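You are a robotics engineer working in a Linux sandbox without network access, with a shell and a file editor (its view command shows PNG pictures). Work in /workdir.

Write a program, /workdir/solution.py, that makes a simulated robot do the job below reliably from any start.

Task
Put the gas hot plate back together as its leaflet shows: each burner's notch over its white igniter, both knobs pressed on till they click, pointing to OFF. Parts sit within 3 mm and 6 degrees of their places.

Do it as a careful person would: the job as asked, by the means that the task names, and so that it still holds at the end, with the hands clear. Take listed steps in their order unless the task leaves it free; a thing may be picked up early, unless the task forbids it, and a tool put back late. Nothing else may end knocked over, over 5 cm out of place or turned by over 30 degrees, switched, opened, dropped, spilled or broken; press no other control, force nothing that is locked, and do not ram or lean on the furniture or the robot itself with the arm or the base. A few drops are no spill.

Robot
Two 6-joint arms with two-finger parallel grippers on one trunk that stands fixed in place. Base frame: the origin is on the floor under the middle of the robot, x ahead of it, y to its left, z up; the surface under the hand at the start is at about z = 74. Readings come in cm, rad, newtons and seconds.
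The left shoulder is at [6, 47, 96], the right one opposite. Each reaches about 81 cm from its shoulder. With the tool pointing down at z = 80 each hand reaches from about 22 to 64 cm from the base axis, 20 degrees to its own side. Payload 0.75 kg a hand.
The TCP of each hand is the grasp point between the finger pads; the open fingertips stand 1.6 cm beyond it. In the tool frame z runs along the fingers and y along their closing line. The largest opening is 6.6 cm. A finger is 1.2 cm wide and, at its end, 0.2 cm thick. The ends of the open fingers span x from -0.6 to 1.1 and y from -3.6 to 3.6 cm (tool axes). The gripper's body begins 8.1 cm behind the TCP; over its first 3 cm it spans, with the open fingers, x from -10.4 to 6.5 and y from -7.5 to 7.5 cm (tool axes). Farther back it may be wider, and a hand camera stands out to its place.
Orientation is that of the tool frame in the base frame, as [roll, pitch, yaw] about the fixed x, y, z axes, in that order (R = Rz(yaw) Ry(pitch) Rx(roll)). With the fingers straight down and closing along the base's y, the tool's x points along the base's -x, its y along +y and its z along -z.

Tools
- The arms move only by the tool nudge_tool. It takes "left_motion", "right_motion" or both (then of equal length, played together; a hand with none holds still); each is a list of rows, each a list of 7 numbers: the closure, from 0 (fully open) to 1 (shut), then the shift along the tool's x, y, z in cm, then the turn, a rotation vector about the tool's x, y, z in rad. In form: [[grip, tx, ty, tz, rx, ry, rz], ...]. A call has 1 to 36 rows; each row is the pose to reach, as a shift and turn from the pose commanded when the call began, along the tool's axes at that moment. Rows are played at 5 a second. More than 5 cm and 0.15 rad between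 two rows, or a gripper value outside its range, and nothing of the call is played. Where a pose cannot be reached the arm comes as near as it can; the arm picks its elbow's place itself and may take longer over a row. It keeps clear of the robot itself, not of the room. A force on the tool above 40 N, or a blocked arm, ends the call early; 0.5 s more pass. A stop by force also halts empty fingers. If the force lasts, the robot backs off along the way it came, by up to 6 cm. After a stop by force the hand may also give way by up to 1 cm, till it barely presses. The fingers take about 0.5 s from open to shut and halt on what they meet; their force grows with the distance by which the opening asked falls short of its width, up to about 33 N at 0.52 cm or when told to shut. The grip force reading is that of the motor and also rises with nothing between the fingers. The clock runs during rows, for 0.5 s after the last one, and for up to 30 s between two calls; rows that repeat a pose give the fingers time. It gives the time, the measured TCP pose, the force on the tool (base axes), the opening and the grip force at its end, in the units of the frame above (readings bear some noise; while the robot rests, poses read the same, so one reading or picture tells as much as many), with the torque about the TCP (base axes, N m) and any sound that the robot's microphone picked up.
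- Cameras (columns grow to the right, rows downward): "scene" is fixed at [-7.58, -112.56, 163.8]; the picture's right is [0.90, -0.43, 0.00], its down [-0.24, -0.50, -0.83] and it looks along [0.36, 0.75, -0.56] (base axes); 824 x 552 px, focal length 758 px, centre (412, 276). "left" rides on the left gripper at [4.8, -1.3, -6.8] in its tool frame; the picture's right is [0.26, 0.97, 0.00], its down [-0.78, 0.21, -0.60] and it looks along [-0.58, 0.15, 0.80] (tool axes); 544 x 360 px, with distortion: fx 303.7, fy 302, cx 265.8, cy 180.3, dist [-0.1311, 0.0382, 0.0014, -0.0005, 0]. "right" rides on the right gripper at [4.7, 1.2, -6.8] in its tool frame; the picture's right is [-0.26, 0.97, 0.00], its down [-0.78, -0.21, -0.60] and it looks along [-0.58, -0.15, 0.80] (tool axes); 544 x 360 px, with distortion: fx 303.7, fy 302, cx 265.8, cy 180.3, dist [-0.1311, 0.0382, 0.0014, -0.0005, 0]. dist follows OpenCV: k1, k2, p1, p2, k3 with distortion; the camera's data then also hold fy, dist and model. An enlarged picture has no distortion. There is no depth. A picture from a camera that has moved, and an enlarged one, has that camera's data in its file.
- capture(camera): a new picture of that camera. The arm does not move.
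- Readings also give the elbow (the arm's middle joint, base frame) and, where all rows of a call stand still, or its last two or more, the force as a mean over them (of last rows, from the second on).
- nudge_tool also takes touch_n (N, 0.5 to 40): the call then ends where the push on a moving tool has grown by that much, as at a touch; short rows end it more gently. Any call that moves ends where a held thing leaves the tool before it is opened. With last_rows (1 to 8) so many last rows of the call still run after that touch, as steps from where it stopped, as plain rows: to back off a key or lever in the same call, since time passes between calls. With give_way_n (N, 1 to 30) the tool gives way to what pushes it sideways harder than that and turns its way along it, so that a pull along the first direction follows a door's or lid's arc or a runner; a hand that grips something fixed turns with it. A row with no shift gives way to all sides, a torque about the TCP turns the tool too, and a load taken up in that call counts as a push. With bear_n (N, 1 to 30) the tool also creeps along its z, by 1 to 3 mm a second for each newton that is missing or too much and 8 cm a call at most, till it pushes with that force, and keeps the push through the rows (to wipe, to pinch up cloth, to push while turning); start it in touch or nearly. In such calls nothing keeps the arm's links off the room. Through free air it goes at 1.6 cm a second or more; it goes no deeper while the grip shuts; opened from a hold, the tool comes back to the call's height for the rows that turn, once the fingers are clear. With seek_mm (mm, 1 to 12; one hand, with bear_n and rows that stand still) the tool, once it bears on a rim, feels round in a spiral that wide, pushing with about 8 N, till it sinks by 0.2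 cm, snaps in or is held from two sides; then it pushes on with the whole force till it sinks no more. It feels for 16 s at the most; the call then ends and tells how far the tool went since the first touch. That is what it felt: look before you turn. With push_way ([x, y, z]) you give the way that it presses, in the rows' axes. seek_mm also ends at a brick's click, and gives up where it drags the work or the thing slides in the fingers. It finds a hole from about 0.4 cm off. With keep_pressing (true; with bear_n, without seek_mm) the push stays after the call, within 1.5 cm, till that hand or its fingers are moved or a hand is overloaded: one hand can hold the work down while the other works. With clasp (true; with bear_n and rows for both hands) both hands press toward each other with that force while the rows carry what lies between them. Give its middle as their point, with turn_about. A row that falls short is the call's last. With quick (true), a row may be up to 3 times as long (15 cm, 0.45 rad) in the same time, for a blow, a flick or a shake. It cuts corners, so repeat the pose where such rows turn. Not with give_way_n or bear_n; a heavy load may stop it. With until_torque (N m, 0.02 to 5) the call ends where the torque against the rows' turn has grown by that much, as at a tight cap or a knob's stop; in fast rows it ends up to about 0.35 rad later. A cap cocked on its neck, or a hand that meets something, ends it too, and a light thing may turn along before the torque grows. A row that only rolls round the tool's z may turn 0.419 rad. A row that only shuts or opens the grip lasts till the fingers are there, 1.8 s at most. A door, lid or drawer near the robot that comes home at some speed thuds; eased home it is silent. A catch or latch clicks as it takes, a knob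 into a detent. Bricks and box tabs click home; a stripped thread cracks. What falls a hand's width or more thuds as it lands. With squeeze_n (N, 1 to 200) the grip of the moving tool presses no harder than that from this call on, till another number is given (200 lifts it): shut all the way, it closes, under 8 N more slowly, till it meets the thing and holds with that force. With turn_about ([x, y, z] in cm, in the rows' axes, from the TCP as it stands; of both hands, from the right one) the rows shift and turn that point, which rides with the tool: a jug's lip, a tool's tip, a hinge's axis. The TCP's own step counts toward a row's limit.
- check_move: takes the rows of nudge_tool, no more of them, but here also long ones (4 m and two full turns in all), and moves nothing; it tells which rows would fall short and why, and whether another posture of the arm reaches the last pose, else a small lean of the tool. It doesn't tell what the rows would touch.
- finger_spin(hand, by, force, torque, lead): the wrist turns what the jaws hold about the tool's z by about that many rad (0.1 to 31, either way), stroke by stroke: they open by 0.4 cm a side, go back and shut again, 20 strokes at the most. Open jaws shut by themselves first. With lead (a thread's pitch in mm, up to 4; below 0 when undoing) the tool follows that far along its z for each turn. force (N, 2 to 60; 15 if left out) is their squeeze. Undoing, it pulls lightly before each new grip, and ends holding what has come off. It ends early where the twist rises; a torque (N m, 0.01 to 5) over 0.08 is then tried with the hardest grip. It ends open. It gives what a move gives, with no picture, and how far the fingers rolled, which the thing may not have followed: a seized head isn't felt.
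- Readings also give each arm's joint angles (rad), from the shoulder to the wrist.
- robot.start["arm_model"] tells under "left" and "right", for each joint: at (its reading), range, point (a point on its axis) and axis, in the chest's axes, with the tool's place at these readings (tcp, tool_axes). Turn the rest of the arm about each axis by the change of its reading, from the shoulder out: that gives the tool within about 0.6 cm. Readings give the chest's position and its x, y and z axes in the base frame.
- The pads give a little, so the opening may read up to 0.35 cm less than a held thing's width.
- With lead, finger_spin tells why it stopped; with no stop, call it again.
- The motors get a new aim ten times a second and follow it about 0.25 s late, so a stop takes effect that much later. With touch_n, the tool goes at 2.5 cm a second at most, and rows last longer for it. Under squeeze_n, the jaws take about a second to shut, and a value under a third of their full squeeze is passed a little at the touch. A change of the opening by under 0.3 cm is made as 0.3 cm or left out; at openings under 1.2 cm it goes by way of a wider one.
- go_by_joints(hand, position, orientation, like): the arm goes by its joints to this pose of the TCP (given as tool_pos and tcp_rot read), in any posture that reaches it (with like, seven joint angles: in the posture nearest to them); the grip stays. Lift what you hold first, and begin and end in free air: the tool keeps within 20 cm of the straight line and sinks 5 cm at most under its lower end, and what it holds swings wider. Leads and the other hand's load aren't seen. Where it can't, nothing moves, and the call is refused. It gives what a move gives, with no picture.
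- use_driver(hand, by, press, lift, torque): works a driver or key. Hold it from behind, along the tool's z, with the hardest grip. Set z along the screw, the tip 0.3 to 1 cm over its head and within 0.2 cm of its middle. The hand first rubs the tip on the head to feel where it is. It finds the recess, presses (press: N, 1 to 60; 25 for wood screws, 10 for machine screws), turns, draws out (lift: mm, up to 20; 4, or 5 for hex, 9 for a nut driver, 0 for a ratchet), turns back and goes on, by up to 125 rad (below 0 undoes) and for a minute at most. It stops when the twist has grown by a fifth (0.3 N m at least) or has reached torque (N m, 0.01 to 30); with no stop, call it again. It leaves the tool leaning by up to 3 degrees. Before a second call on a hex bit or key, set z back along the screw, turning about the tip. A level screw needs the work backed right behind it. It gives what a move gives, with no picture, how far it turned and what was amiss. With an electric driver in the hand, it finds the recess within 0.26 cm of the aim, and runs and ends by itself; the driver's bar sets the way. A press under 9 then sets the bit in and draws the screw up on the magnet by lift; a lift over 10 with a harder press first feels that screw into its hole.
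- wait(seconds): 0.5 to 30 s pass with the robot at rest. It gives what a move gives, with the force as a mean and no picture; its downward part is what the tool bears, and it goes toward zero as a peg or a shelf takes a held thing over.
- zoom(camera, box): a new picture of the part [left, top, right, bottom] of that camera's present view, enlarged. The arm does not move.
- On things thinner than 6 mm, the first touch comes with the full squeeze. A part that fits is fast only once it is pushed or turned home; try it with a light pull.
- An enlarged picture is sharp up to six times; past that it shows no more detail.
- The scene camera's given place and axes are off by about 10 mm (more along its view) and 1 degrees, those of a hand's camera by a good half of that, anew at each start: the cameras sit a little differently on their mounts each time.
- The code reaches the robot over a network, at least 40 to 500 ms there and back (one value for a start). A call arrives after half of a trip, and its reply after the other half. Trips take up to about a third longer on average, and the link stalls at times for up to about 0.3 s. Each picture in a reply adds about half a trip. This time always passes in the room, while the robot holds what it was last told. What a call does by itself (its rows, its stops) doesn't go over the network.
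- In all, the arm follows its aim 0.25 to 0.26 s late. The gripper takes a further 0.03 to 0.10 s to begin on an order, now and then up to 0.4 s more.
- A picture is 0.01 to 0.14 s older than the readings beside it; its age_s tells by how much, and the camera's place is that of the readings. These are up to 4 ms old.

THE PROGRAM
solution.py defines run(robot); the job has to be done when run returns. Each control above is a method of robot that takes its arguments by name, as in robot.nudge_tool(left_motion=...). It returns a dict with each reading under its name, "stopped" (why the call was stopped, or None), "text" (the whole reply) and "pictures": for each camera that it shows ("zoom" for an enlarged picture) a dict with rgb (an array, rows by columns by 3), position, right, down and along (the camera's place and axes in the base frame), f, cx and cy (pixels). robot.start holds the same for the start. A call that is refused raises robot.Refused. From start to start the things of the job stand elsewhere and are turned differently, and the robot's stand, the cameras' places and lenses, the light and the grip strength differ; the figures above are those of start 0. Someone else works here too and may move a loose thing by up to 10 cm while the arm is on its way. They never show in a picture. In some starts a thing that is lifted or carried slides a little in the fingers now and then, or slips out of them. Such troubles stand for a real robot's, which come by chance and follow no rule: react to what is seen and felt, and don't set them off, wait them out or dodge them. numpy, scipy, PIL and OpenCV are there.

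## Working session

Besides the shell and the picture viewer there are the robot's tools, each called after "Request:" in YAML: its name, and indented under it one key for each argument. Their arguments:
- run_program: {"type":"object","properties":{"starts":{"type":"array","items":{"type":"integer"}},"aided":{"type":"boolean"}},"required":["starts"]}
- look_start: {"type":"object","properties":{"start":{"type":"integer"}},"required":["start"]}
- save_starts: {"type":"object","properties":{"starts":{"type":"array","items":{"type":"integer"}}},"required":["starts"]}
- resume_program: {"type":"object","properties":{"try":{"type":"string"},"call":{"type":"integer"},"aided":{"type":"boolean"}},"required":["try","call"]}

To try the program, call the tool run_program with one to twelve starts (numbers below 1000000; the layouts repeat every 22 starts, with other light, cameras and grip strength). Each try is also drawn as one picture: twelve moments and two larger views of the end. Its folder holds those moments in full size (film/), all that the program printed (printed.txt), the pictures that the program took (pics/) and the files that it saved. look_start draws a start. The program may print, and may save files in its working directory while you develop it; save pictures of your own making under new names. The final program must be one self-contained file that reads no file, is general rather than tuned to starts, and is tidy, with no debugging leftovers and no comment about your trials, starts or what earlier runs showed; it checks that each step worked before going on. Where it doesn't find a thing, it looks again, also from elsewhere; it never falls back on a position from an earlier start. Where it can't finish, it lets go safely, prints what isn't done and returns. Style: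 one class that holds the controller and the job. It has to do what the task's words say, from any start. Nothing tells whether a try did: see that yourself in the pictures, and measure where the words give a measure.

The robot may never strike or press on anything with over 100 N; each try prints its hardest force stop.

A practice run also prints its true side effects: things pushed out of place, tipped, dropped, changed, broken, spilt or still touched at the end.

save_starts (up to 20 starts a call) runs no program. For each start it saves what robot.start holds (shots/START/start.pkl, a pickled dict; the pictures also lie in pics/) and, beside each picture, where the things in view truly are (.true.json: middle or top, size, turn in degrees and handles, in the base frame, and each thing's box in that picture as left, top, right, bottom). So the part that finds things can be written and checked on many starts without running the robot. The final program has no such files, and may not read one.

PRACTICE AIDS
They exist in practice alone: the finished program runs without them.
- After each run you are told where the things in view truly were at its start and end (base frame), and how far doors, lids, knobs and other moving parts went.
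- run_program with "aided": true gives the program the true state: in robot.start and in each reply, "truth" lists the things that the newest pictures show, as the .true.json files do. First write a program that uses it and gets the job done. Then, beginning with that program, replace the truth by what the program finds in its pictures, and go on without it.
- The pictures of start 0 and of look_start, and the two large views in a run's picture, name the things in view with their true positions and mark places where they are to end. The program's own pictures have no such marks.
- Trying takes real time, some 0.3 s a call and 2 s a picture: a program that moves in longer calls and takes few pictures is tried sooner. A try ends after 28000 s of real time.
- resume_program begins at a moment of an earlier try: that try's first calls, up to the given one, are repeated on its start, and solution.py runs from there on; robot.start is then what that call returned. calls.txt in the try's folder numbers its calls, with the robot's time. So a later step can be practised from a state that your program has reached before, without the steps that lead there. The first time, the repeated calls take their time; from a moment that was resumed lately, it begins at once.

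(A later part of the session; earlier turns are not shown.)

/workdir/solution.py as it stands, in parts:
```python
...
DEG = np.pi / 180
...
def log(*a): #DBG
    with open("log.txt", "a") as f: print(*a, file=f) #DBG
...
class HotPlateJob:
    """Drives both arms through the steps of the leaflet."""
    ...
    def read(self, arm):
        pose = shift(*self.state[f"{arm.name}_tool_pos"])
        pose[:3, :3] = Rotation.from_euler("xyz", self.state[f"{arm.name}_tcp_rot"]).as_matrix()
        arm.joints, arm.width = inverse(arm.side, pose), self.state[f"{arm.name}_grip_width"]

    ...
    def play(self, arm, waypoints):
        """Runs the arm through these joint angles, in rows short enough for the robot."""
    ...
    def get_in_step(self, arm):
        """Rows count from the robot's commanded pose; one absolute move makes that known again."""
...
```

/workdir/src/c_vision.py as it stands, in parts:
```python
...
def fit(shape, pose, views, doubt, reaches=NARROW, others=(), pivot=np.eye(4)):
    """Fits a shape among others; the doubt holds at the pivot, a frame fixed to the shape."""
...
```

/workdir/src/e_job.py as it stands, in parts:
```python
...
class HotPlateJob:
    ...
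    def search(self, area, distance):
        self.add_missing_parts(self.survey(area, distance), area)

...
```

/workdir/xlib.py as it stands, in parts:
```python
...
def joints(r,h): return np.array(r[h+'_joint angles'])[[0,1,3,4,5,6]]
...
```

```bash
cd /workdir; cat runs/030_start1/log.txt | cut -c1-200; sed -n '555,566p' runs/025_start1/calls.txt | cut -c1-200
```

```text
RES [ 0.81  0.96  0.87 -0.77  0.83 -1.93] 0.78 [0, -1, 2] [ 0.45 -0.89 -0.37 -0.2   0.28 -0.22]
RES elbow ok q [ 0.    0.09 -0.05  0.1   0.08 -0.2 ] aim-q [-0.   -0.09 -0.95 -0.1  -0.08  0.2 ] [-19, 19, -1] tau [-2.53  3.52  6.63  0.82  5.07 -0.18]
RES both ok q [-0.04  0.1  -0.77  0.3   0.07 -0.51] aim-q [ 0.04 -1.1  -0.73 -0.3  -0.07  0.51] [4, -4, -4] tau [ 0.25  2.99  1.13  0.29 -0.09 -0.16]
RES both ok q [ 0.    0.15 -1.04  0.19  0.04 -0.29] aim-q [-0.   -2.15 -0.96 -0.19 -0.04  0.29] [-8, 9, -9] tau [-1.49  7.12  6.21  0.98  2.79 -0.19]
RES both ok q [-0.05 -0.01 -1.14  0.14 -0.35 -0.21] aim-q [ 0.05 -2.99 -1.36 -0.14  0.35  0.21] [13, -13, -12] tau [ 1.4   7.36  1.73  0.78 -1.6  -0.15]
      STOP stopped in row 3 (left hand): the force on the tool passed its limit at 40 N (the readings are from after the stop); the commanded pose is now the measured one [ 0.81  0.96  0.84 -0.78  0.8
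RES up STOP q [ 0.04 -0.02 -1.53 -0.12  0.01 -0.55] aim-q [0. 0. 0. 0. 0. 0.] [-5, 5, -2] tau [-0.52  2.06  2.35  0.21  1.19 -0.22]
RES up ok q [ 0.02 -0.07 -1.48  0.31 -0.01 -0.83] aim-q [ 0.02 -2.45 -0.35 -0.43  0.02  0.28] [4, -7, -11] tau [ 1.73  7.15  3.15  0.86 -0.35 -0.26]
      STOP stopped in row 3 (left hand): the force on the tool passed its limit at 40 N (the readings are from after the stop); the commanded pose is now the measured one [ 0.81  0.96  0.84 -0.77  0.8
RES up STOP q [ 0.03 -0.08 -1.49 -0.01  0.07 -1.13] aim-q [0. 0. 0. 0. 0. 0.] [-6, 7, -2] tau [-1.03  1.76  2.49  0.15  1.5  -0.25]
RES up ok q [ 0.   -0.08 -1.33  0.16 -0.22 -1.21] aim-q [ 0.03 -2.5  -0.46 -0.16  0.29  0.08] [15, -15, -10] tau [ 1.83  5.43 -0.04  0.44 -2.78 -0.14]
RES wrist+ ok q [-0.02 -0.15 -0.98 -0.09  1.11 -0.83] aim-q [ 0.05 -2.43 -0.81  0.08  0.46 -0.31] [3, -2, -10] tau [ 0.26  6.29  3.08  0.82 -0.19 -0.18]
RES wrist+ ok q [-0.02 -0.08 -1.23 -0.03  2.74 -1.15] aim-q [ 0.05 -2.5  -0.56  0.02  0.33  0.02] [2, 0, -12] tau [-0.64  8.19  4.66  0.9   0.52 -0.29]
RES wrist- ok q [ 0.   -0.23 -1.54  0.46  2.03 -1.43] aim-q [ 0.03 -2.35 -0.24 -0.47 -0.46  0.3 ] [2, -3, -9] tau [ 0.4   6.66  3.62  0.99  0.57 -0.11]
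RES wrist- ok q [ 0.01 -0.29 -1.49 -0.1   0.14 -0.94] aim-q [ 0.03 -2.29 -0.3   0.09 -0.07 -0.19] [18, -21, -7] tau [ 3.66  3.4  -2.07  0.34 -3.69 -0.1 ]
RES waist+ ok q [ 0.81 -0.3  -1.57  0.17  0.1  -1.04] aim-q [ 0.22 -2.28 -0.22 -0.18 -0.03 -0.09] [16, -19, -9] tau [ 2.75  4.87 -0.73  0.21 -2.93 -0.25]
RES waist+ ok q [ 1.86 -0.38 -1.48  0.18  0.1  -1.3 ] aim-q [ 0.18 -2.2  -0.31 -0.19 -0.03  0.17] [4, -4, -9] tau [ 0.5   6.09  2.81  0.84 -0.24 -0.1 ]
RES waist- ok q [ 1.05 -0.46 -1.29  0.04 -0.16 -1.09] aim-q [-0.02 -2.12 -0.5  -0.05  0.23 -0.04] [18, -20, -9] tau [ 2.46  4.37 -1.32  0.15 -3.24 -0.19]
RES waist- ok q [ 0.   -0.43 -1.39  0.17 -0.28 -1.22] aim-q [ 0.03 -2.15 -0.4  -0.18  0.35  0.09] [25, -26, -8] tau [ 3.47  3.41 -3.32 -0.18 -4.74 -0.28]
RES down ok q [ 0.02 -0.5  -0.63 -0.01 -0.81 -0.73] aim-q [ 0.02 -1.08 -0.16 -0.   -0.12 -0.4 ] [8, -10, -4] tau [ 2.01  2.42 -0.42  0.25 -1.47 -0.15]
RES down ok q [ 0.01 -0.54 -0.12  0.23 -1.76 -1.19] aim-q [ 0.03 -0.04  0.33 -0.24 -0.17  0.06] [7, -9, 0] tau [ 1.54 -0.34 -1.67 -0.31 -1.19 -0.24]
RES down ok q [ 0.04  0.08  0.93 -0.17 -2.63 -1.  ] aim-q [-0.    0.34  0.28  0.16 -0.3  -0.14] [1, -2, 2] tau [ 0.13 -1.19 -0.73 -0.44  0.19 -0.28]
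RES down ok q [ 0.03  0.79  2.26 -0.41 -4.01 -0.63] aim-q [ 0.    0.63 -0.05  0.4   0.08 -0.5 ] [0, -3, 2] tau [ 0.94 -1.44 -1.   -0.41 -0.03 -0.24]
RES s- ok q [-0.01  0.88  2.2   0.26 -4.11 -1.16] aim-q [ 0.05 -0.46  0.02 -0.27  0.18  0.03] [-13, 14, -2] tau [-1.81  3.28  4.98  0.7   3.07 -0.06]
RES s- ok q [-0.05  0.84  2.22  0.49 -4.15 -1.43] aim-q [ 0.08 -1.42 -0.01 -0.5   0.22  0.3 ] [0, -2, -7] tau [ 0.74  4.84  2.66  0.56  0.22 -0.14]
RES s- ok q [-0.    0.8   2.07  0.19 -3.73 -1.56] aim-q [ 0.04 -2.38  0.14 -0.2  -0.2   0.43] [12, -16, -10] tau [ 2.86  5.26  0.03  0.33 -2.21 -0.27]
RES e- ok q [ 0.02  0.75  1.71 -0.01 -3.96 -1.26] aim-q [ 0.02 -2.33 -0.5   0.    0.03  0.13] [6, -6, -10] tau [ 0.32  6.39  2.54  0.64 -0.17 -0.15]
RES e- ok q [ 0.01  0.76  1.12  0.18 -3.97 -1.3 ] aim-q [ 0.02 -2.34 -0.9  -0.19  0.04  0.17] [-4, 4, -11] tau [-0.31  8.56  6.04  0.97  1.74 -0.34]
RES e- ok q [-0.02  0.64 -0.11  0.24 -3.94 -1.52] aim-q [ 0.05 -2.22 -0.67 -0.25  0.01  0.39] [-4, 6, -11] tau [-1.32  8.02  5.92  1.    1.88 -0.17]
RES s+ ok q [-0.03  0.59 -0.35  0.22 -4.17 -1.4 ] aim-q [ 0.06 -1.17 -0.44 -0.23  0.24  0.27] [-14, 14, -6] tau [-1.11  5.96  6.59  0.91  3.29 -0.24]
RES s+ ok q [ 0.    0.55 -0.6   0.03 -3.94 -1.06] aim-q [ 0.03 -0.13 -0.19 -0.04  0.01 -0.07] [-21, 24, -2] tau [-3.62  4.45  7.5   0.83  5.08 -0.16]
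RES s+ ok q [ 0.02  1.21 -0.96  0.2  -3.97 -1.46] aim-q [ 0.02  0.2   0.17 -0.21  0.04  0.33] [-11, 11, 0] tau [-1.24  1.62  3.51  0.2   2.65 -0.28]
555 1777.6 s nudge_tool
556 1781.6 s nudge_tool
557 1782.6 s nudge_tool
558 1784.2 s nudge_tool
559 1786.6 s nudge_tool
560 1786.9 s capture
561 1794.1 s nudge_tool
562 1800.8 s nudge_tool
563 1805.0 s nudge_tool
564 1805.3 s capture
565 1809.4 s nudge_tool
566 1809.7 s capture
```

```bash
cd /workdir; cat > x4.py <<'EOF'
def run(robot):
    np.set_printoptions(precision=2, suppress=True, linewidth=170)
    job=HotPlateJob(robot); arm=job.arms[0]; arm.opening=0
    def F(): return np.round(job.state[arm.name+'_ft_force']).astype(int).tolist()
    q0=arm.joints.copy(); log("RES",q0,arm.width,F())
    def sample(name,n=6):
        Q=[];Fs=[]
        for k in range(n):
            job.state=robot.wait(seconds=0.5+0.037*k); job.read(arm); Q.append(arm.joints.copy()); Fs.append(F())
        log("RES",name,arm.joints,'sd',np.std(Q,0)/DEG,Fs)
    def go(name,d,step=1.0):
        d=DEG*np.array(d,float); q=arm.aim+d
        for k in range(6):
            try:
                job.play(arm,list(np.linspace(arm.aim,q,2+int(np.abs(q-arm.aim).max()/DEG/step))[1:])); break
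            except Stopped: pass
        log("RES",name,'tries',k+1,F()); sample(name)
    sample('rest')
    r=robot.capture(camera='left'); log(sorted(r.keys()))
    go('up',[0,-12,-2,0,0,0],4)
    go('up',[0,-8,-1,0,0,0],4)
    go('in',[0,0,12,0,0,0],3)
    go('in',[0,-8,15,0,0,0],3)
    go('lean',[0,0,0,0,20,0],3)
    go('roll',[0,0,0,40,0,0],3)
    go('spin',[0,0,0,0,0,40],3)
    go('spin',[0,0,0,0,0,40],3)
EOF
cat src/*.py x4.py > solution.py
```

```text
(no output)
```

Request:
resume_program:
  try: "025_start1"
  call: 564

```text
start 1: the program crashed; ended at 1924 s after 77 calls; force stops 23, the hardest at 40 N; side effects: hp base is still touched; hp grate big is still touched; picture: runs/031_start1/film.png
truly, at the start (base frame, cm): gas hot plate middle [62.1, -10.8, 79.1], turned -91.0 degrees; drip pan middle [46.9, 24.7, 75.9], turned -75.0 degrees; large burner middle [38.0, 7.7, 76.0], turned -115.0 degrees; large burner cap middle [44.0, -0.5, 75.8], turned -91.0 degrees; burner grate middle [64.2, 26.1, 77.3], turned -104.0 degrees; drip pan middle [41.6, -47.0, 75.9], turned 148.0 degrees; small burner middle [56.8, -35.3, 76.2], turned -175.0 degrees; small burner cap middle [43.6, -21.9, 75.8], turned -91.0 degrees; burner grate middle [62.8, -46.6, 77.3], turned 1.0 degrees; burner knob middle [47.1, -8.9, 76.5], turned 100.0 degrees; burner knob middle [40.0, -12.5, 76.5], turned -88.0 degrees; hot plate board middle [55.8, -10.7, 74.6], turned -91.0 degrees
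truly, at the end (base frame, cm): gas hot plate middle [57.1, -5.6, 79.1], turned -77.0 degrees; drip pan middle [56.4, 4.4, 82.3], turned 8.0 degrees; large burner middle [56.8, 4.1, 82.6], turned -76.0 degrees; large burner cap middle [56.7, 4.3, 83.6], turned -39.0 degrees; burner grate middle [54.6, 7.4, 83.0], turned -85.0 degrees; drip pan middle [61.2, -14.5, 81.5], turned 0.0 degrees; small burner middle [61.2, -14.4, 82.4], turned -78.0 degrees; small burner cap middle [61.2, -14.4, 83.4], turned -27.0 degrees; burner grate middle [62.6, -46.4, 77.3], turned 1.0 degrees; burner knob middle [50.5, -17.0, 82.4], turned -76.0 degrees; burner knob middle [46.1, 1.5, 82.4], turned -77.0 degrees; hot plate board middle [55.5, -10.5, 74.6], turned -91.0 degrees; soap dispenser leaflet middle [86.9, -7.0, 87.3], turned -90.0 degrees
Traceback (most recent call last):
  File "solution.py", line 1500, in run
    go('spin',[0,0,0,0,0,40],3)
    ~~^^^^^^^^^^^^^^^^^^^^^^^^^
  File "solution.py", line 1488, in go
    job.play(arm,list(np.linspace(arm.aim,q,2+int(np.abs(q-arm.aim).max()/DEG/step))[1:])); break
    ~~~~~~~~^^^^^^^^^^^^^^^^^^^^^^^^^^^^^^^^^^^^^^^^^^^^^^^^^^^^^^^^^^^^^^^^^^^^^^^^^^^^^^
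  File "solution.py", line 792, in play
    raise Trouble(f"the {arm.name} arm stopped: {stopped or 'it fell short'}")
<run_path>.Trouble: the left arm stopped: stopped in row 14 (left hand): the arm was blocked (hand on something outside); the commanded pose is now the measured one
```

```bash
cd /workdir; cat runs/031_start1/log.txt | sed 's/stopped in row/row/; s/(left hand).*measured one//' | cut -c1-330
```

```text
RES [ 0.81  0.96  0.87 -0.77  0.83 -1.93] 0.78 [0, -1, 2]
RES rest [ 0.81  0.97  0.87 -0.77  0.83 -1.93] sd [0.01 0.08 0.07 0.06 0.05 0.07] [[-2, 1, 1], [-4, 5, 1], [-4, 6, 1], [-4, 6, 0], [-4, 6, 0], [-2, 3, 1]]
['pictures', 'stopped', 'taken', 'text']
      STOP row 5  [ 0.81  0.97  0.87 -0.77  0.83 -1.94] [-12.8, 13.5, -0.9] go run
      STOP row 6  [ 0.81  0.97  0.87 -0.77  0.83 -1.94] [-8.1, 10.7, -1.5] go run
      STOP row 5  [ 0.81  0.97  0.88 -0.77  0.83 -1.94] [-10.6, 10.9, 0.1] go run
      STOP row 5  [ 0.81  0.97  0.87 -0.77  0.83 -1.94] [-5.2, 4.5, -1.8] go run
      STOP row 7  [ 0.81  0.96  0.87 -0.77  0.83 -1.94] [3.4, -3.9, -0.6] go run
      STOP row 7  [ 0.81  0.96  0.86 -0.77  0.83 -1.95] [-12.4, 13.8, -1.0] go run
RES up tries 6 [-12, 14, -1]
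RES up [ 0.81  0.97  0.86 -0.77  0.84 -1.95] sd [0.02 0.07 0.07 0.02 0.05 0.02] [[-13, 13, -1], [-12, 13, -1], [-11, 12, -1], [-10, 10, -1], [-10, 10, -2], [-9, 10, -2]]
      STOP row 4  [ 0.81  0.97  0.86 -0.77  0.84 -1.96] [-12.7, 14.7, -1.9] go run
      STOP row 4  [ 0.81  0.97  0.87 -0.77  0.83 -1.97] [-15.3, 15.8, -1.2] go run
      STOP row 6  [ 0.81  0.97  0.87 -0.77  0.84 -1.96] [2.3, -1.8, -0.6] go run
      STOP row 6  [ 0.81  0.97  0.86 -0.77  0.85 -1.97] [-12.9, 13.4, -2.2] go run
      STOP row 6  [ 0.81  0.97  0.86 -0.77  0.84 -1.96] [2.8, -2.5, -1.8] go run
      STOP row 6  [ 0.81  0.97  0.85 -0.76  0.85 -1.97] [0.6, -0.1, -1.7] go run
RES up tries 6 [1, 0, -2]
RES up [ 0.81  0.97  0.85 -0.76  0.85 -1.97] sd [0.01 0.06 0.1  0.06 0.1  0.04] [[0, 0, -1], [-1, 2, -1], [-2, 0, -2], [-2, 2, -1], [-2, 3, -2], [-3, 3, -2]]
      STOP row 4  [ 0.81  0.92  1.01 -0.79  0.82 -1.92] [-2.5, 4.6, -0.5] go run
      STOP row 2  [ 0.82  0.92  1.02 -0.79  0.82 -1.92] [-4.4, 5.8, -0.3] go run
      STOP row 2  [ 0.82  0.92  1.02 -0.79  0.82 -1.92] [0.3, 3.4, -2.7] go run
      STOP row 2  [ 0.82  0.92  1.02 -0.79  0.82 -1.92] [-3.3, 4.7, -0.8] go run
      STOP row 2  [ 0.82  0.92  1.03 -0.79  0.81 -1.91] [-0.1, 2.3, -0.8] go run
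RES in tries 6 [15, -13, 11]
RES in [ 0.82  0.92  1.03 -0.78  0.82 -1.93] sd [0.02 0.03 0.05 0.09 0.06 0.09] [[15, -14, 11], [14, -14, 12], [14, -14, 11], [14, -14, 12], [13, -13, 12], [14, -13, 12]]
      STOP row 2  [ 0.82  0.9   1.04 -0.78  0.82 -1.92] [-16.8, 20.2, 1.9] go run
      STOP row 3  [ 0.82  0.89  1.07 -0.78  0.81 -1.9 ] [-17.9, 18.9, 2.6] go run
      STOP row 3  [ 0.82  0.87  1.1  -0.78  0.8  -1.89] [-16.6, 19.1, 1.4] go run
      STOP row 3  [ 0.82  0.85  1.13 -0.79  0.79 -1.87] [-17.7, 18.9, 2.7] go run
      STOP row 3  [ 0.83  0.83  1.16 -0.78  0.79 -1.88] [-15.9, 18.1, 2.3] go run
      STOP row 4  [ 0.83  0.81  1.2  -0.79  0.79 -1.87] [-15.9, 17.6, 1.8] go run
RES in tries 6 [-16, 18, 2]
RES in [ 0.83  0.82  1.19 -0.79  0.79 -1.87] sd [0.01 0.04 0.09 0.06 0.09 0.07] [[-14, 17, 2], [-13, 16, 2], [-11, 14, 2], [-11, 12, 3], [-10, 11, 2], [-9, 10, 2]]
RES lean tries 1 [6, -16, -3]
RES lean [ 0.86  0.82  1.17 -0.79  1.1  -1.87] sd [0.01 0.01 0.03 0.01 0.07 0.  ] [[5, -15, -3], [5, -15, -2], [5, -16, -1], [6, -16, -2], [6, -15, -1], [6, -15, -2]]
RES roll tries 1 [18, 14, 18]
RES roll [ 0.75  0.78  1.17 -0.16  1.13 -1.91] sd [0.04 0.04 0.08 0.15 0.1  0.03] [[18, 14, 16], [14, 18, 16], [15, 18, 17], [14, 19, 16], [16, 17, 17], [19, 14, 18]]
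RES spin tries 1 [11, 13, 17]
RES spin [ 0.77  0.78  1.17 -0.15  1.14 -1.17] sd [0.01 0.01 0.01 0.   0.01 0.01] [[12, 11, 18], [12, 12, 20], [12, 12, 19], [11, 11, 20], [12, 11, 19], [12, 12, 20]]
      STOP row 14  [ 0.77  0.78  1.17 -0.18  1.13 -0.64] [0.7, 2.6, -0.1] go run
```

```bash
cd /workdir; sed -n '535,566p' runs/025_start1/calls.txt | cut -c1-200 | paste -sd'|'; cat > x4.py <<'EOF'
def run(robot):
    np.set_printoptions(precision=2, suppress=True, linewidth=170)
    job=HotPlateJob(robot); arm=job.arms[0]; arm.opening=0
    def F(): return np.round(job.state[arm.name+'_ft_force']).astype(int).tolist()
    q0=arm.joints.copy(); log("RES",q0,arm.width,F())
    def sample(name,n=8):
        Q=[];Fs=[];Ts=[]
        for k in range(n):
            try: job.play(arm,[arm.aim+[(-1)**k*0.0008,0,0,0,0,0]])
            except Stopped: pass
            Q.append(arm.joints.copy()); f=job.state[arm.name+'_ft_force']; Fs.append(round(f[0]*np.cos(arm.joints[0])-f[1]*np.sin(arm.joints[0])))
        log("RES",name,arm.joints,'sd',np.std(Q,0)/DEG,Fs,round(f[2]),job.state['left_torque'],arm.width)
    def go(name,q,step=1.5):
        for k in range(3):
            try:
                job.play(arm,list(np.linspace(arm.aim,q,2+int(np.abs(q-arm.aim).max()/DEG/step))[1:])); break
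            except Stopped: pass
        sample(name+f' tries {k+1}')
    sample('rest')
    go('up',q0+[0,-0.3,-0.03,0,0,0])
    for e,roll,pitch,spin in ((1.3,-.77,.83,-1.93),(1.05,-.77,.83,-1.93),(1.05,0,.83,-1.93),(1.05,0,1.3,-1.93),(1.05,0,.5,-1.93),(1.05,-.77,.83,-1.93)):
        go('pose',np.array([0.7,0.55,e,roll,pitch,spin]))
    for n in (22,14):
        job.state=robot.nudge_tool(left_motion=[[1,0,0,0,0,0,0]]*3,squeeze_n=n); sample(f'squeeze {n}')
    job.state=robot.nudge_tool(left_motion=[[1,0,0,0,0,0,0]]*3,squeeze_n=200)
    for e in (0.97,0.9):
        go('pose',np.array([0.7,arm.aim[1]-0.02,e,-.77,.83,-1.93]))
EOF
cat src/*.py x4.py > solution.py
```

```text
535 1728.8 s nudge_tool|536 1730.8 s nudge_tool|537 1732.0 s nudge_tool|538 1733.0 s nudge_tool|539 1734.0 s nudge_tool|540 1735.6 s nudge_tool|541 1738.3 s nudge_tool|542 1740.1 s nudge_tool|543 1747.5 s nudge_tool|544 1749.1 s nudge_tool|545 1749.4 s zoom|546 1756.0 s nudge_tool|547 1756.3 s zoom|548 1763.6 s nudge_tool|549 1766.8 s nudge_tool|550 1767.1 s zoom|551 1771.0 s nudge_tool|552 1771.3 s zoom|553 1775.5 s nudge_tool|554 1775.8 s zoom|555 1777.6 s nudge_tool|556 1781.6 s nudge_tool|557 1782.6 s nudge_tool|558 1784.2 s nudge_tool|559 1786.6 s nudge_tool|560 1786.9 s capture|561 1794.1 s nudge_tool|562 1800.8 s nudge_tool|563 1805.0 s nudge_tool|564 1805.3 s capture|565 1809.4 s nudge_tool|566 1809.7 s capture
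```

Request:
resume_program:
  try: "025_start1"
  call: 560

```text
start 1: the program ran to its end; ended at 1949 s after 112 calls; force stops 0; side effects: none; picture: runs/032_start1/film.png
truly, at the start (base frame, cm): gas hot plate middle [62.1, -10.8, 79.1], turned -91.0 degrees; drip pan middle [46.9, 24.7, 75.9], turned -75.0 degrees; large burner middle [38.0, 7.7, 76.0], turned -115.0 degrees; large burner cap middle [44.0, -0.5, 75.8], turned -91.0 degrees; burner grate middle [64.2, 26.1, 77.3], turned -104.0 degrees; drip pan middle [41.6, -47.0, 75.9], turned 148.0 degrees; small burner middle [56.8, -35.3, 76.2], turned -175.0 degrees; small burner cap middle [43.6, -21.9, 75.8], turned -91.0 degrees; burner grate middle [62.8, -46.6, 77.3], turned 1.0 degrees; burner knob middle [47.1, -8.9, 76.5], turned 100.0 degrees; burner knob middle [40.0, -12.5, 76.5], turned -88.0 degrees; hot plate board middle [55.8, -10.7, 74.6], turned -91.0 degrees
truly, at the end (base frame, cm): gas hot plate middle [62.1, -10.8, 79.1], turned -91.0 degrees; drip pan middle [64.3, -1.5, 81.5], turned -22.0 degrees; large burner middle [64.3, -1.4, 82.4], turned -90.0 degrees; large burner cap middle [64.3, -1.4, 83.4], turned -52.0 degrees; burner grate middle [50.8, 9.8, 80.7], turned 95.0 degrees; drip pan middle [63.9, -20.4, 81.5], turned -14.0 degrees; burner grate middle [62.8, -46.6, 77.3], turned 1.0 degrees; burner knob middle [53.2, -1.1, 82.4], turned -91.0 degrees
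```

```bash
cd /workdir; cat runs/032_start1/log.txt | sed 's/stopped in row/row/; s/(left hand).*measured one//' | cut -c1-330
```

```text
RES [0.08 0.75 1.51 0.93 1.07 1.07] 0.78 [17, -3, -15]
RES rest [0.08 0.75 1.51 0.92 1.07 1.07] sd [0.02 0.09 0.09 0.02 0.04 0.04] [16, 16, 14, 14, 13, 12, 11, 11] -12 [0.18, -0.34, 0.05] 0.78
RES up tries 1 [0.08 0.46 1.47 0.91 1.08 1.08] sd [0.02 0.12 0.06 0.06 0.03 0.01] [3, 5, 7, 12, -1, 1, 8, 10] -10 [0.1, -0.38, 0.19] 0.78
RES pose tries 1 [ 0.7   0.53  1.28 -0.76  0.87 -1.96] sd [0.05 0.07 0.09 0.1  0.03 0.06] [-22, -12, -12, -11, -18, -6, -6, -13] -3 [0.34, 0.34, 0.15] 0.78
RES pose tries 1 [ 0.7   0.54  1.01 -0.76  0.87 -1.97] sd [0.03 0.08 0.1  0.04 0.08 0.04] [-29, -28, -25, -9, -8, -7, -7, -7] -2 [0.28, 0.32, 0.1] 0.78
RES pose tries 1 [ 0.7   0.55  1.01 -0.03  0.87 -1.91] sd [0.02 0.04 0.06 0.04 0.06 0.03] [-5, -5, -6, -3, -12, -11, 2, 2] 0 [0.35, 0.37, -0.03] 0.78
RES pose tries 1 [ 0.7   0.55  1.01 -0.02  1.34 -1.92] sd [0.02 0.02 0.04 0.05 0.04 0.06] [-2, -2, -2, 2, -12, -7, -7, -6] -5 [0.04, -0.02, 0.01] 0.78
RES pose tries 1 [ 0.7   0.55  1.01 -0.03  0.55 -1.92] sd [0.01 0.02 0.05 0.09 0.08 0.1 ] [-15, -13, -3, -2, -2, -10, 0, 0] -1 [0.45, 0.56, 0.0] 0.78
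RES pose tries 1 [ 0.7   0.55  1.01 -0.76  0.87 -1.96] sd [0.01 0.04 0.04 0.06 0.06 0.07] [-10, -2, -2, -10, -10, -8, -8, -8] -7 [0.24, 0.19, 0.01] 0.78
RES squeeze 22 [ 0.7   0.55  1.01 -0.77  0.87 -1.95] sd [0.01 0.03 0.07 0.04 0.07 0.03] [10, 0, -9, -15, -13, -10, 2, -1] -2 [-0.02, -0.17, -0.14] 0.0
RES squeeze 14 [ 0.7   0.56  1.01 -0.76  0.87 -1.96] sd [0.01 0.04 0.09 0.07 0.1  0.07] [4, 0, -13, 7, 7, 5, -6, -4] -2 [-0.03, -0.04, -0.06] 0.0
RES pose tries 1 [ 0.7   0.55  0.93 -0.76  0.87 -1.96] sd [0.01 0.07 0.22 0.12 0.06 0.14] [-8, -6, -6, -2, -12, 2, 5, 11] 0 [0.02, 0.08, 0.02] 0.0
RES pose tries 1 [ 0.71  0.54  0.85 -0.77  0.87 -1.96] sd [0.03 0.09 0.11 0.05 0.06 0.03] [-4, 11, 0, 1, 3, 4, 3, 5] -4 [-0.08, -0.12, -0.09] 0.0
```

View /workdir/runs/032_start1/film.png

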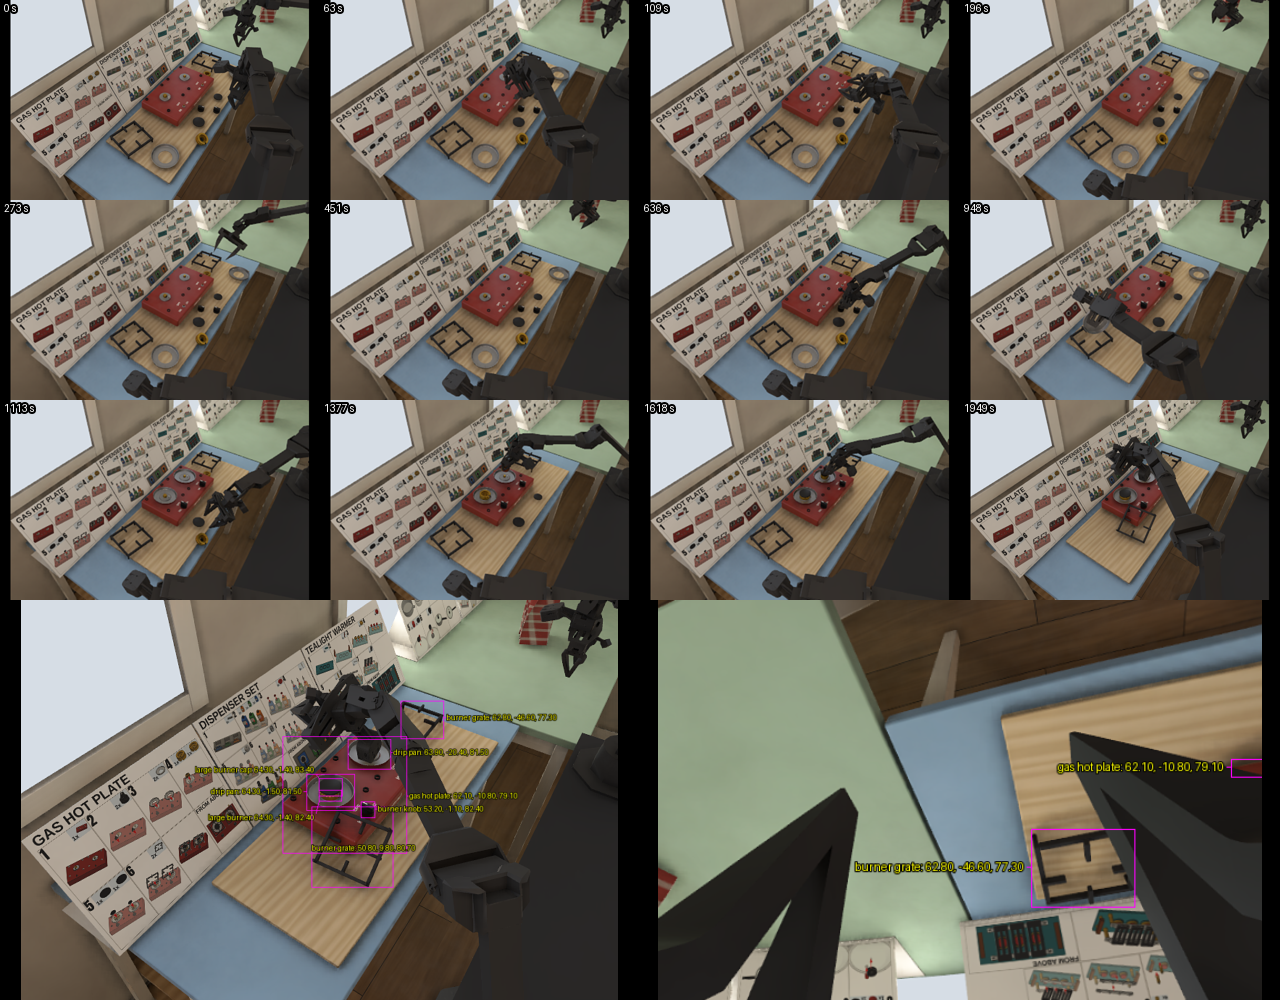

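```bash
cd /workdir; cat > x4.py <<'EOF'
def run(robot):
    np.set_printoptions(precision=2, suppress=True, linewidth=170)
    job=HotPlateJob(robot); arm=job.arms[0]; arm.opening=0
    def F():
        f=job.state[arm.name+'_ft_force']; return round(f[0]*np.cos(arm.joints[0])-f[1]*np.sin(arm.joints[0])),round(f[2])
    q0=arm.joints.copy(); log("RES",q0,arm.width,F())
    def go(name,targets):
        path=[arm.aim]
        for d,n in targets: path+=list(np.linspace(path[-1],q0+DEG*np.array([0,d[0],d[1],0,d[2],0]),n+1)[1:])
        try: job.play(arm,path[1:]); ok='ok'
        except Stopped: ok='STOP'
        log("RES",name,targets,ok,((arm.joints-q0)/DEG)[[1,2,4]],F())
    for n,ratio in ((12,1.0),(12,.6),(4,1.0),(4,.6),(12,.3),(1,1.0),(1,.6),(12,.6),(4,.6),(12,1.)):
        go('up',[((-3,-1.5,0),3),((-7,-1.5-4*ratio,0),n),((-7,-1.5-4*ratio,0),2)])
        go('down',[((-3.5,-.5-4*ratio,0),3),((-.5,-.5,0),8)])
EOF
cat src/*.py x4.py > solution.py
```

```text
(no output)
```

Request:
resume_program:
  try: "025_start1"
  call: 564

```text
start 1: the program ran to its end; ended at 1862 s after 20 calls; force stops 12, the hardest at 40 N; side effects: hp grate big is still touched; hp grate big does not stay where it was left; picture: runs/033_start1/film.png
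truly, at the start (base frame, cm): gas hot plate middle [62.1, -10.8, 79.1], turned -91.0 degrees; drip pan middle [46.9, 24.7, 75.9], turned -75.0 degrees; large burner middle [38.0, 7.7, 76.0], turned -115.0 degrees; large burner cap middle [44.0, -0.5, 75.8], turned -91.0 degrees; burner grate middle [64.2, 26.1, 77.3], turned -104.0 degrees; drip pan middle [41.6, -47.0, 75.9], turned 148.0 degrees; small burner middle [56.8, -35.3, 76.2], turned -175.0 degrees; small burner cap middle [43.6, -21.9, 75.8], turned -91.0 degrees; burner grate middle [62.8, -46.6, 77.3], turned 1.0 degrees; burner knob middle [47.1, -8.9, 76.5], turned 100.0 degrees; burner knob middle [40.0, -12.5, 76.5], turned -88.0 degrees; hot plate board middle [55.8, -10.7, 74.6], turned -91.0 degrees
truly, at the end (base frame, cm): gas hot plate middle [62.1, -10.8, 79.1], turned -91.0 degrees; drip pan middle [64.3, -1.5, 81.5], turned -22.0 degrees; large burner middle [64.3, -1.4, 82.4], turned -90.0 degrees; large burner cap middle [64.3, -1.4, 83.4], turned -52.0 degrees; burner grate middle [64.4, -1.4, 86.8], turned -91.0 degrees; drip pan middle [63.9, -20.4, 81.5], turned -14.0 degrees; small burner middle [63.9, -20.4, 82.4], turned -91.0 degrees; small burner cap middle [63.9, -20.3, 83.4], turned -40.0 degrees; burner grate middle [62.8, -46.6, 77.3], turned 1.0 degrees; burner knob middle [52.8, -20.1, 82.4], turned -91.0 degrees; burner knob middle [53.2, -1.1, 82.4], turned -91.0 degrees; hot plate board middle [55.8, -10.7, 74.6], turned -91.0 degrees; soap dispenser leaflet middle [86.9, -7.0, 87.3], turned -90.0 degrees; hot plate leaflet middle [86.9, 35.5, 87.3], turned -90.0 degrees
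```

```bash
cd /workdir; cat runs/033_start1/log.txt | sed 's/stopped in row/row/; s/(left hand).*measured one//' | cut -c1-150
```

```text
RES [ 0.81  0.96  0.87 -0.77  0.83 -1.93] 0.78 (1, 2)
      STOP row 14  [ 0.81  0.96  0.82 -0.77  0.83 -1.94] [-8.5, 8.3, -2.0] go run
RES up [((-3, -1.5, 0), 3), ((-7, -5.5, 0), 12), ((-7, -5.5, 0), 2)] STOP [-0.16 -2.57 -0.01] (-12, -2)
      STOP row 7  [ 0.81  0.96  0.82 -0.77  0.83 -1.94] [-13.4, 13.1, -2.1] go run
RES down [((-3.5, -4.5, 0), 3), ((-0.5, -0.5, 0), 8)] STOP [-0.09 -2.51 -0.04] (-19, -2)
      STOP row 8  [ 0.81  0.96  0.84 -0.77  0.83 -1.94] [-8.1, 9.7, -0.8] go run
RES up [((-3, -1.5, 0), 3), ((-7, -3.9, 0), 12), ((-7, -3.9, 0), 2)] STOP [-0.13 -1.62  0.11] (-13, -1)
RES down [((-3.5, -2.9, 0), 3), ((-0.5, -0.5, 0), 8)] ok [-0.21 -0.74 -0.27] (-8, -2)
      STOP row 8  [ 0.81  0.96  0.8  -0.77  0.83 -1.94] [4.1, -4.5, -0.7] go run
RES up [((-3, -1.5, 0), 3), ((-7, -5.5, 0), 4), ((-7, -5.5, 0), 2)] STOP [-0.27 -3.81 -0.1 ] (6, -1)
RES down [((-3.5, -4.5, 0), 3), ((-0.5, -0.5, 0), 8)] ok [-0.3   0.2  -0.32] (13, -2)
      STOP row 8  [ 0.81  0.96  0.85 -0.78  0.82 -1.93] [-1.4, 2.0, -1.1] go run
RES up [((-3, -1.5, 0), 3), ((-7, -3.9, 0), 4), ((-7, -3.9, 0), 2)] STOP [-0.33 -0.94 -0.42] (-2, -1)
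RES down [((-3.5, -2.9, 0), 3), ((-0.5, -0.5, 0), 8)] ok [-0.37 -0.08 -0.22] (6, -2)
      STOP row 15  [ 0.81  0.96  0.83 -0.77  0.83 -1.94] [-6.8, 6.8, -1.8] go run
RES up [((-3, -1.5, 0), 3), ((-7, -2.7, 0), 12), ((-7, -2.7, 0), 2)] STOP [-0.42 -1.76  0.26] (-10, -2)
      STOP row 6  [ 0.81  0.96  0.85 -0.76  0.83 -1.94] [-9.3, 11.9, -2.7] go run
RES down [((-3.5, -1.7, 0), 3), ((-0.5, -0.5, 0), 8)] STOP [-0.38 -1.02  0.1 ] (-15, -3)
      STOP row 8  [ 0.81  0.95  0.8  -0.77  0.83 -1.93] [5.5, -5.0, -0.1] go run
RES up [((-3, -1.5, 0), 3), ((-7, -5.5, 0), 1), ((-7, -5.5, 0), 2)] STOP [-0.61 -3.86 -0.03] (7, 0)
RES down [((-3.5, -4.5, 0), 3), ((-0.5, -0.5, 0), 8)] ok [-0.44 -0.53  0.14] (9, 1)
      STOP row 7  [ 0.81  0.95  0.81 -0.76  0.83 -1.95] [-8.0, 8.1, -1.3] go run
RES up [((-3, -1.5, 0), 3), ((-7, -3.9, 0), 1), ((-7, -3.9, 0), 2)] STOP [-0.66 -3.18  0.35] (-11, -1)
RES down [((-3.5, -2.9, 0), 3), ((-0.5, -0.5, 0), 8)] ok [-0.64  0.06 -0.35] (12, 0)
      STOP row 14  [ 0.81  0.95  0.82 -0.77  0.83 -1.94] [-11.8, 12.9, -0.9] go run
RES up [((-3, -1.5, 0), 3), ((-7, -3.9, 0), 12), ((-7, -3.9, 0), 2)] STOP [-0.7  -2.39  0.1 ] (-17, -1)
RES down [((-3.5, -2.9, 0), 3), ((-0.5, -0.5, 0), 8)] ok [-0.7   0.25 -0.85] (-2, -1)
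      STOP row 9  [ 0.81  0.95  0.82 -0.76  0.83 -1.94] [3.5, -4.7, -0.5] go run
RES up [((-3, -1.5, 0), 3), ((-7, -3.9, 0), 4), ((-7, -3.9, 0), 2)] STOP [-0.72 -2.69 -0.16] (6, 0)
RES down [((-3.5, -2.9, 0), 3), ((-0.5, -0.5, 0), 8)] ok [-0.69  0.04 -0.31] (9, 2)
      STOP row 16  [ 0.81  0.95  0.81 -0.78  0.82 -1.93] [5.3, -6.0, 0.6] go run
RES up [((-3, -1.5, 0), 3), ((-7, -5.5, 0), 12), ((-7, -5.5, 0), 2)] STOP [-0.9  -3.11 -0.26] (8, 1)
RES down [((-3.5, -4.5, 0), 3), ((-0.5, -0.5, 0), 8)] ok [-0.64 -0.96  0.12] (2, 1)
```

```bash
cd /workdir; grep -c STOP runs/02[0-5]*/log.txt runs/01[5-9]*/log.txt 2>/dev/null | paste -sd' '; cat > x4.py <<'EOF'
def run(robot):
    np.set_printoptions(precision=2, suppress=True, linewidth=170)
    job=HotPlateJob(robot); arm=job.arms[0]; arm.opening=0
    def F():
        f=job.state[arm.name+'_ft_force']; return round(f[0]*np.cos(arm.joints[0])-f[1]*np.sin(arm.joints[0])),round(f[2])
    def go(name,q,step=1.0,quiet=False):
        try:
            job.play(arm,list(np.linspace(arm.aim,q,2+int(np.abs(q-arm.aim).max()/DEG/step))[1:])); ok='ok'
        except Stopped: ok='STOP'
        log("RES",name,ok,arm.joints[[1,2,4]],'aim-q',((arm.aim-arm.joints)/DEG),F())
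        job.get_in_step(arm)
    D=lambda s=0,e=0,w=0,r=0: arm.aim+DEG*np.array([0,s,e,r,w,0])
    go('up',D(-16,-2),2)
    go('swing',np.r_[0.3,arm.aim[1:]],2)
    for e,s in ((1.45,0.5),(1.2,0.6),(1.05,0.65),(0.95,0.7),(0.85,0.75),(0.76,0.8)):
        q=arm.aim.copy(); q[2]=e-3*DEG; go('extend',q,1.5)
        q[1]=s; q[2]=e; go('down',q,1.5)
        go('down2',D(3,3,-4,3))
        go('up',D(-9,-5,4,-3),0.7)
EOF
cat src/*.py x4.py > solution.py
```

```text
runs/022_start18/log.txt:0 runs/024_start0/log.txt:0 runs/024_start1/log.txt:0 runs/024_start18/log.txt:19 runs/024_start7/log.txt:0 runs/025_start1/log.txt:55 runs/025_start11/log.txt:0 runs/025_start2/log.txt:0 runs/025_start20/log.txt:1 runs/025_start7/log.txt:0 runs/025_start9/log.txt:0 runs/017_start5/log.txt:0 runs/018_start0/log.txt:0 runs/019_start18/log.txt:0
```

Request:
resume_program:
  try: "025_start1"
  call: 560

```text
start 1: the program ran to its end; ended at 1849 s after 28 calls; force stops 1, the hardest at 40 N; side effects: hp grate big is still touched; hp grate big does not stay where it was left; picture: runs/034_start1/film.png
truly, at the start (base frame, cm): gas hot plate middle [62.1, -10.8, 79.1], turned -91.0 degrees; drip pan middle [46.9, 24.7, 75.9], turned -75.0 degrees; large burner middle [38.0, 7.7, 76.0], turned -115.0 degrees; large burner cap middle [44.0, -0.5, 75.8], turned -91.0 degrees; burner grate middle [64.2, 26.1, 77.3], turned -104.0 degrees; drip pan middle [41.6, -47.0, 75.9], turned 148.0 degrees; small burner middle [56.8, -35.3, 76.2], turned -175.0 degrees; small burner cap middle [43.6, -21.9, 75.8], turned -91.0 degrees; burner grate middle [62.8, -46.6, 77.3], turned 1.0 degrees; burner knob middle [47.1, -8.9, 76.5], turned 100.0 degrees; burner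 knob middle [40.0, -12.5, 76.5], turned -88.0 degrees; hot plate board middle [55.8, -10.7, 74.6], turned -91.0 degrees
truly, at the end (base frame, cm): gas hot plate middle [62.1, -10.8, 79.1], turned -91.0 degrees; drip pan middle [64.3, -1.5, 81.5], turned -22.0 degrees; large burner middle [64.3, -1.4, 82.4], turned -90.0 degrees; large burner cap middle [64.3, -1.4, 83.4], turned -52.0 degrees; burner grate middle [59.7, 12.1, 91.5], turned 164.0 degrees; drip pan middle [63.9, -20.4, 81.5], turned -14.0 degrees; small burner middle [63.9, -20.4, 82.4], turned -91.0 degrees; small burner cap middle [63.9, -20.3, 83.4], turned -40.0 degrees; burner grate middle [62.8, -46.6, 77.3], turned 1.0 degrees; burner knob middle [52.8, -20.1, 82.4], turned -91.0 degrees; burner knob middle [53.2, -1.1, 82.4], turned -91.0 degrees; hot plate leaflet middle [86.9, 35.5, 87.3], turned -90.0 degrees; soap dispenser leaflet middle [86.9, -7.0, 87.3], turned -90.0 degrees; hot plate board middle [55.8, -10.7, 74.6], turned -91.0 degrees
```

```bash
cd /workdir; cat runs/034_start1/log.txt | sed 's/stopped in row/row/; s/(left hand).*measured one//' | cut -c1-150
```

```text
RES up ok [0.48 1.48 1.08] aim-q [ 0.08 -0.4  -0.38  0.47 -0.22 -0.34] (-2, -13)
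RES swing ok [0.49 1.48 1.07] aim-q [ 0.22 -0.86 -0.17  0.69  0.14  0.64] (-7, 0)
RES extend ok [0.49 1.42 1.07] aim-q [ 0.11 -0.83 -1.33  0.65  0.19  0.76] (-19, -6)
RES down ok [0.51 1.46 1.07] aim-q [ 0.07 -0.34 -0.53  0.73  0.13  1.06] (4, 2)
RES down2 ok [0.56 1.51 1.01] aim-q [ 0.03 -0.32 -0.19  1.19 -0.2   0.69] (4, 3)
RES up ok [0.46 1.43 1.07] aim-q [ 0.07 -3.5  -0.62  0.9  -0.08  0.64] (0, -14)
RES extend ok [0.45 1.17 1.07] aim-q [-0.07 -2.97 -1.3   0.93  0.23  0.55] (-3, -13)
RES down ok [0.61 1.2  1.07] aim-q [ 0.02 -0.55 -0.26  0.86 -0.1   0.77] (4, 4)
RES down2 ok [0.67 1.25 1.01] aim-q [ 0.01 -0.79  0.12  1.25 -0.31  0.86] (5, 3)
RES up ok [0.55 1.19 1.07] aim-q [ 0.06 -3.36 -1.44  0.53  0.33  0.72] (-1, -13)
RES extend ok [0.55 1.02 1.07] aim-q [ 0.04 -3.13 -1.11  0.86 -0.05  0.8 ] (-5, -13)
RES down ok [0.66 1.05 1.07] aim-q [ 0.01 -0.84  0.13  0.91 -0.1   0.74] (4, 1)
RES down2 ok [0.71 1.11 1.01] aim-q [ 0.02 -0.71 -0.19  1.23 -0.36  0.74] (2, 3)
RES up ok [0.61 1.04 1.06] aim-q [-0.07 -3.63 -1.25  0.85  0.55  0.61] (-1, -13)
RES extend ok [0.61 0.92 1.07] aim-q [-0.05 -3.51 -1.04  1.01 -0.14  0.48] (-3, -13)
RES down ok [0.71 0.96 1.07] aim-q [-0.09 -0.68 -0.3   1.12 -0.08  0.59] (6, 3)
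RES down2 ok [0.77 1.   1.01] aim-q [-0.08 -0.99  0.02  1.07 -0.31  1.13] (5, 2)
RES up ok [0.67 0.93 1.07] aim-q [-0.07 -4.02 -0.73  0.84 -0.08  0.56] (0, -13)
RES extend ok [0.66 0.82 1.07] aim-q [-0.05 -3.59 -1.35  0.89 -0.03  0.68] (-1, -13)
RES down ok [0.77 0.85 1.08] aim-q [-0.01 -1.12 -0.08  0.77 -0.25  0.94] (-7, -2)
RES down2 ok [0.82 0.91 1.01] aim-q [-0.04 -0.87 -0.2   1.28 -0.42  0.78] (0, 2)
RES up ok [0.7  0.85 1.06] aim-q [-0.01 -3.18 -1.87  0.55  0.68  0.8 ] (16, -7)
RES extend ok [0.7  0.71 1.08] aim-q [-0.03 -3.01 -0.3   0.98 -0.58  0.23] (-13, -14)
RES down ok [0.83 0.75 1.08] aim-q [-0.02 -1.46  0.57  1.01 -0.33  0.33] (-13, -4)
RES down2 ok [0.87 0.81 1.01] aim-q [-0.02 -1.    0.03  1.   -0.42  0.66] (5, 3)
      STOP row 12  [0.3  0.87 0.77 0.92 1.05 1.04] [10.3, -2.6, 1.2] go run
RES up STOP [0.87 0.77 1.05] aim-q [0. 0. 0. 0. 0. 0.] (11, 1)
```

```bash
cd /workdir; python - <<'EOF'
import glob,re
for f in sorted(glob.glob('runs/02[2-5]_start*/log.txt')):
    L=open(f).read().split('\n'); out=[]; last=None
    for i,l in enumerate(L):
        if 'at grasp' in l: last=None
        if 'held width' in l:
            v=[float(x) for x in re.search(r'\[(.*)\]',l)[1].split()]
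            m=re.search(r'fit(\d+)\] (.*?) (\d\.\d\d) (\d+)( n\d+)?',L[i-1])
            ref=last or [0]*6
            d=[a-b for a,b in zip(v,ref)]
            if m and (max(abs(x) for x in d[3:])>0.07 or max(abs(x) for x in d[:3])>0.25 or float(m[3])<0.7):
                out.append(f"{'*' if last is None else ''}{m[1]} {m[2]} {m[3]} {m[4]}{m[5] or ''} {[round(x,2) for x in v]}")
            last=v
    print(f); print('\n'.join('   '+o for o in out[:14]))
EOF
```

```text
runs/022_start18/log.txt

runs/024_start0/log.txt
   *16 knob 0.98 40 n1 [-0.41, -0.02, -0.12, -0.01, -0.0, -0.0]
   *27 drip pan 0.98 99 n1 [-0.48, -0.04, -0.29, 0.01, 0.0, 0.0]
   *36 drip pan 0.94 74 n1 [-0.37, -0.04, -0.02, 0.01, -0.01, 0.0]
   48 large burner 0.77 133 n8 [0.08, 0.02, -0.17, 0.0, 0.19, -0.02]
   56 large burner 0.78 135 n8 [0.04, 0.02, -0.17, 0.0, 0.19, -0.02]
   65 large burner 0.82 141 n6 [0.09, 0.01, -0.22, -0.0, 0.01, -0.0]
   72 large burner 0.84 146 n5 [-0.01, 0.02, -0.15, 0.0, 0.2, -0.02]
runs/024_start1/log.txt
   *5 knob 0.85 45 n6 [0.19, -0.01, -0.07, 0.02, -0.17, -0.01]
   27 knob 0.91 82 n1 [0.16, -0.01, 0.35, -0.0, -0.01, 0.0]
   *44 drip pan 0.90 123 n1 [-0.11, 0.0, -0.25, -0.01, -0.0, -0.0]
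   *86 large burner 0.81 138 n1 [-0.29, -0.01, -0.09, -0.0, -0.01, -0.0]
runs/024_start18/log.txt
   *41 drip pan 0.88 68 n1 [0.31, -0.05, 0.11, 0.01, -0.01, 0.0]
   51 large burner 0.79 136 n8 [-0.13, 0.01, -0.1, 0.0, 0.19, -0.02]
   53 large burner 0.83 144 n6 [-0.14, 0.0, -0.14, -0.01, 0.0, 0.02]
   55 large burner 0.77 131 n8 [-0.07, 0.0, -0.32, -0.01, 0.18, 0.01]
   62 large burner 0.78 137 n8 [0.08, 0.02, 0.06, 0.0, 0.2, -0.02]
   *73 large burner 0.90 158 n4 [0.48, -0.01, 0.11, 0.0, 0.0, -0.18]
runs/024_start7/log.txt

runs/025_start1/log.txt
   22 knob 0.61 43 n8 [-0.22, 0.01, 0.06, 0.01, -0.01, 0.03]
   23 knob 0.65 46 n8 [-0.2, 0.01, 0.05, 0.01, -0.01, 0.03]
   24 knob 0.90 55 n8 [-0.25, 0.01, 0.17, -0.0, -0.23, -0.01]
   *33 drip pan 0.98 116 n1 [-0.13, 0.0, -0.45, -0.01, 0.01, -0.01]
   *54 large burner 0.79 132 n8 [-0.33, 0.03, -0.09, -0.0, 0.01, 0.01]
   84 large cap 0.68 63 n8 [0.13, -0.01, 0.1, -0.0, 0.01, -0.0]
   85 large cap 0.67 62 n8 [0.13, -0.01, 0.1, -0.0, 0.01, -0.0]
   *121 grate 0.93 87 n2 [-0.25, 0.01, 0.28, -0.03, -0.0, -0.03]
runs/025_start11/log.txt
   *6 knob 0.81 44 n1 [-0.34, 0.03, -0.05, -0.0, -0.01, -0.0]
   8 knob 0.86 43 n8 [-0.14, 0.01, -0.19, -0.01, -0.17, 0.01]
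runs/025_start2/log.txt
   *6 knob 0.97 67 n1 [0.08, 0.01, -0.26, -0.0, 0.01, -0.01]
   *18 knob 0.68 39 n8 [-0.5, 0.01, -0.17, 0.01, -0.02, -0.18]
runs/025_start20/log.txt
   *28 drip pan 0.99 110 n1 [-0.52, -0.01, -0.43, 0.01, -0.03, 0.0]
   *34 drip pan 0.99 111 n1 [-0.44, -0.01, -0.52, 0.01, -0.01, 0.0]
   *44 drip pan 1.00 90 n2 [-0.6, -0.06, -0.23, 0.01, -0.02, -0.0]
   *68 small burner 0.99 144 n1 [-0.31, -0.01, -0.37, -0.0, -0.01, 0.01]
   115 grate 0.97 36 n6 [-0.03, 0.0, 0.07, 0.01, -0.17, -0.01]
runs/025_start7/log.txt

runs/025_start9/log.txt
   *6 knob 0.85 47 n4 [-0.14, -0.02, -0.22, 0.0, 0.01, -0.12]
```

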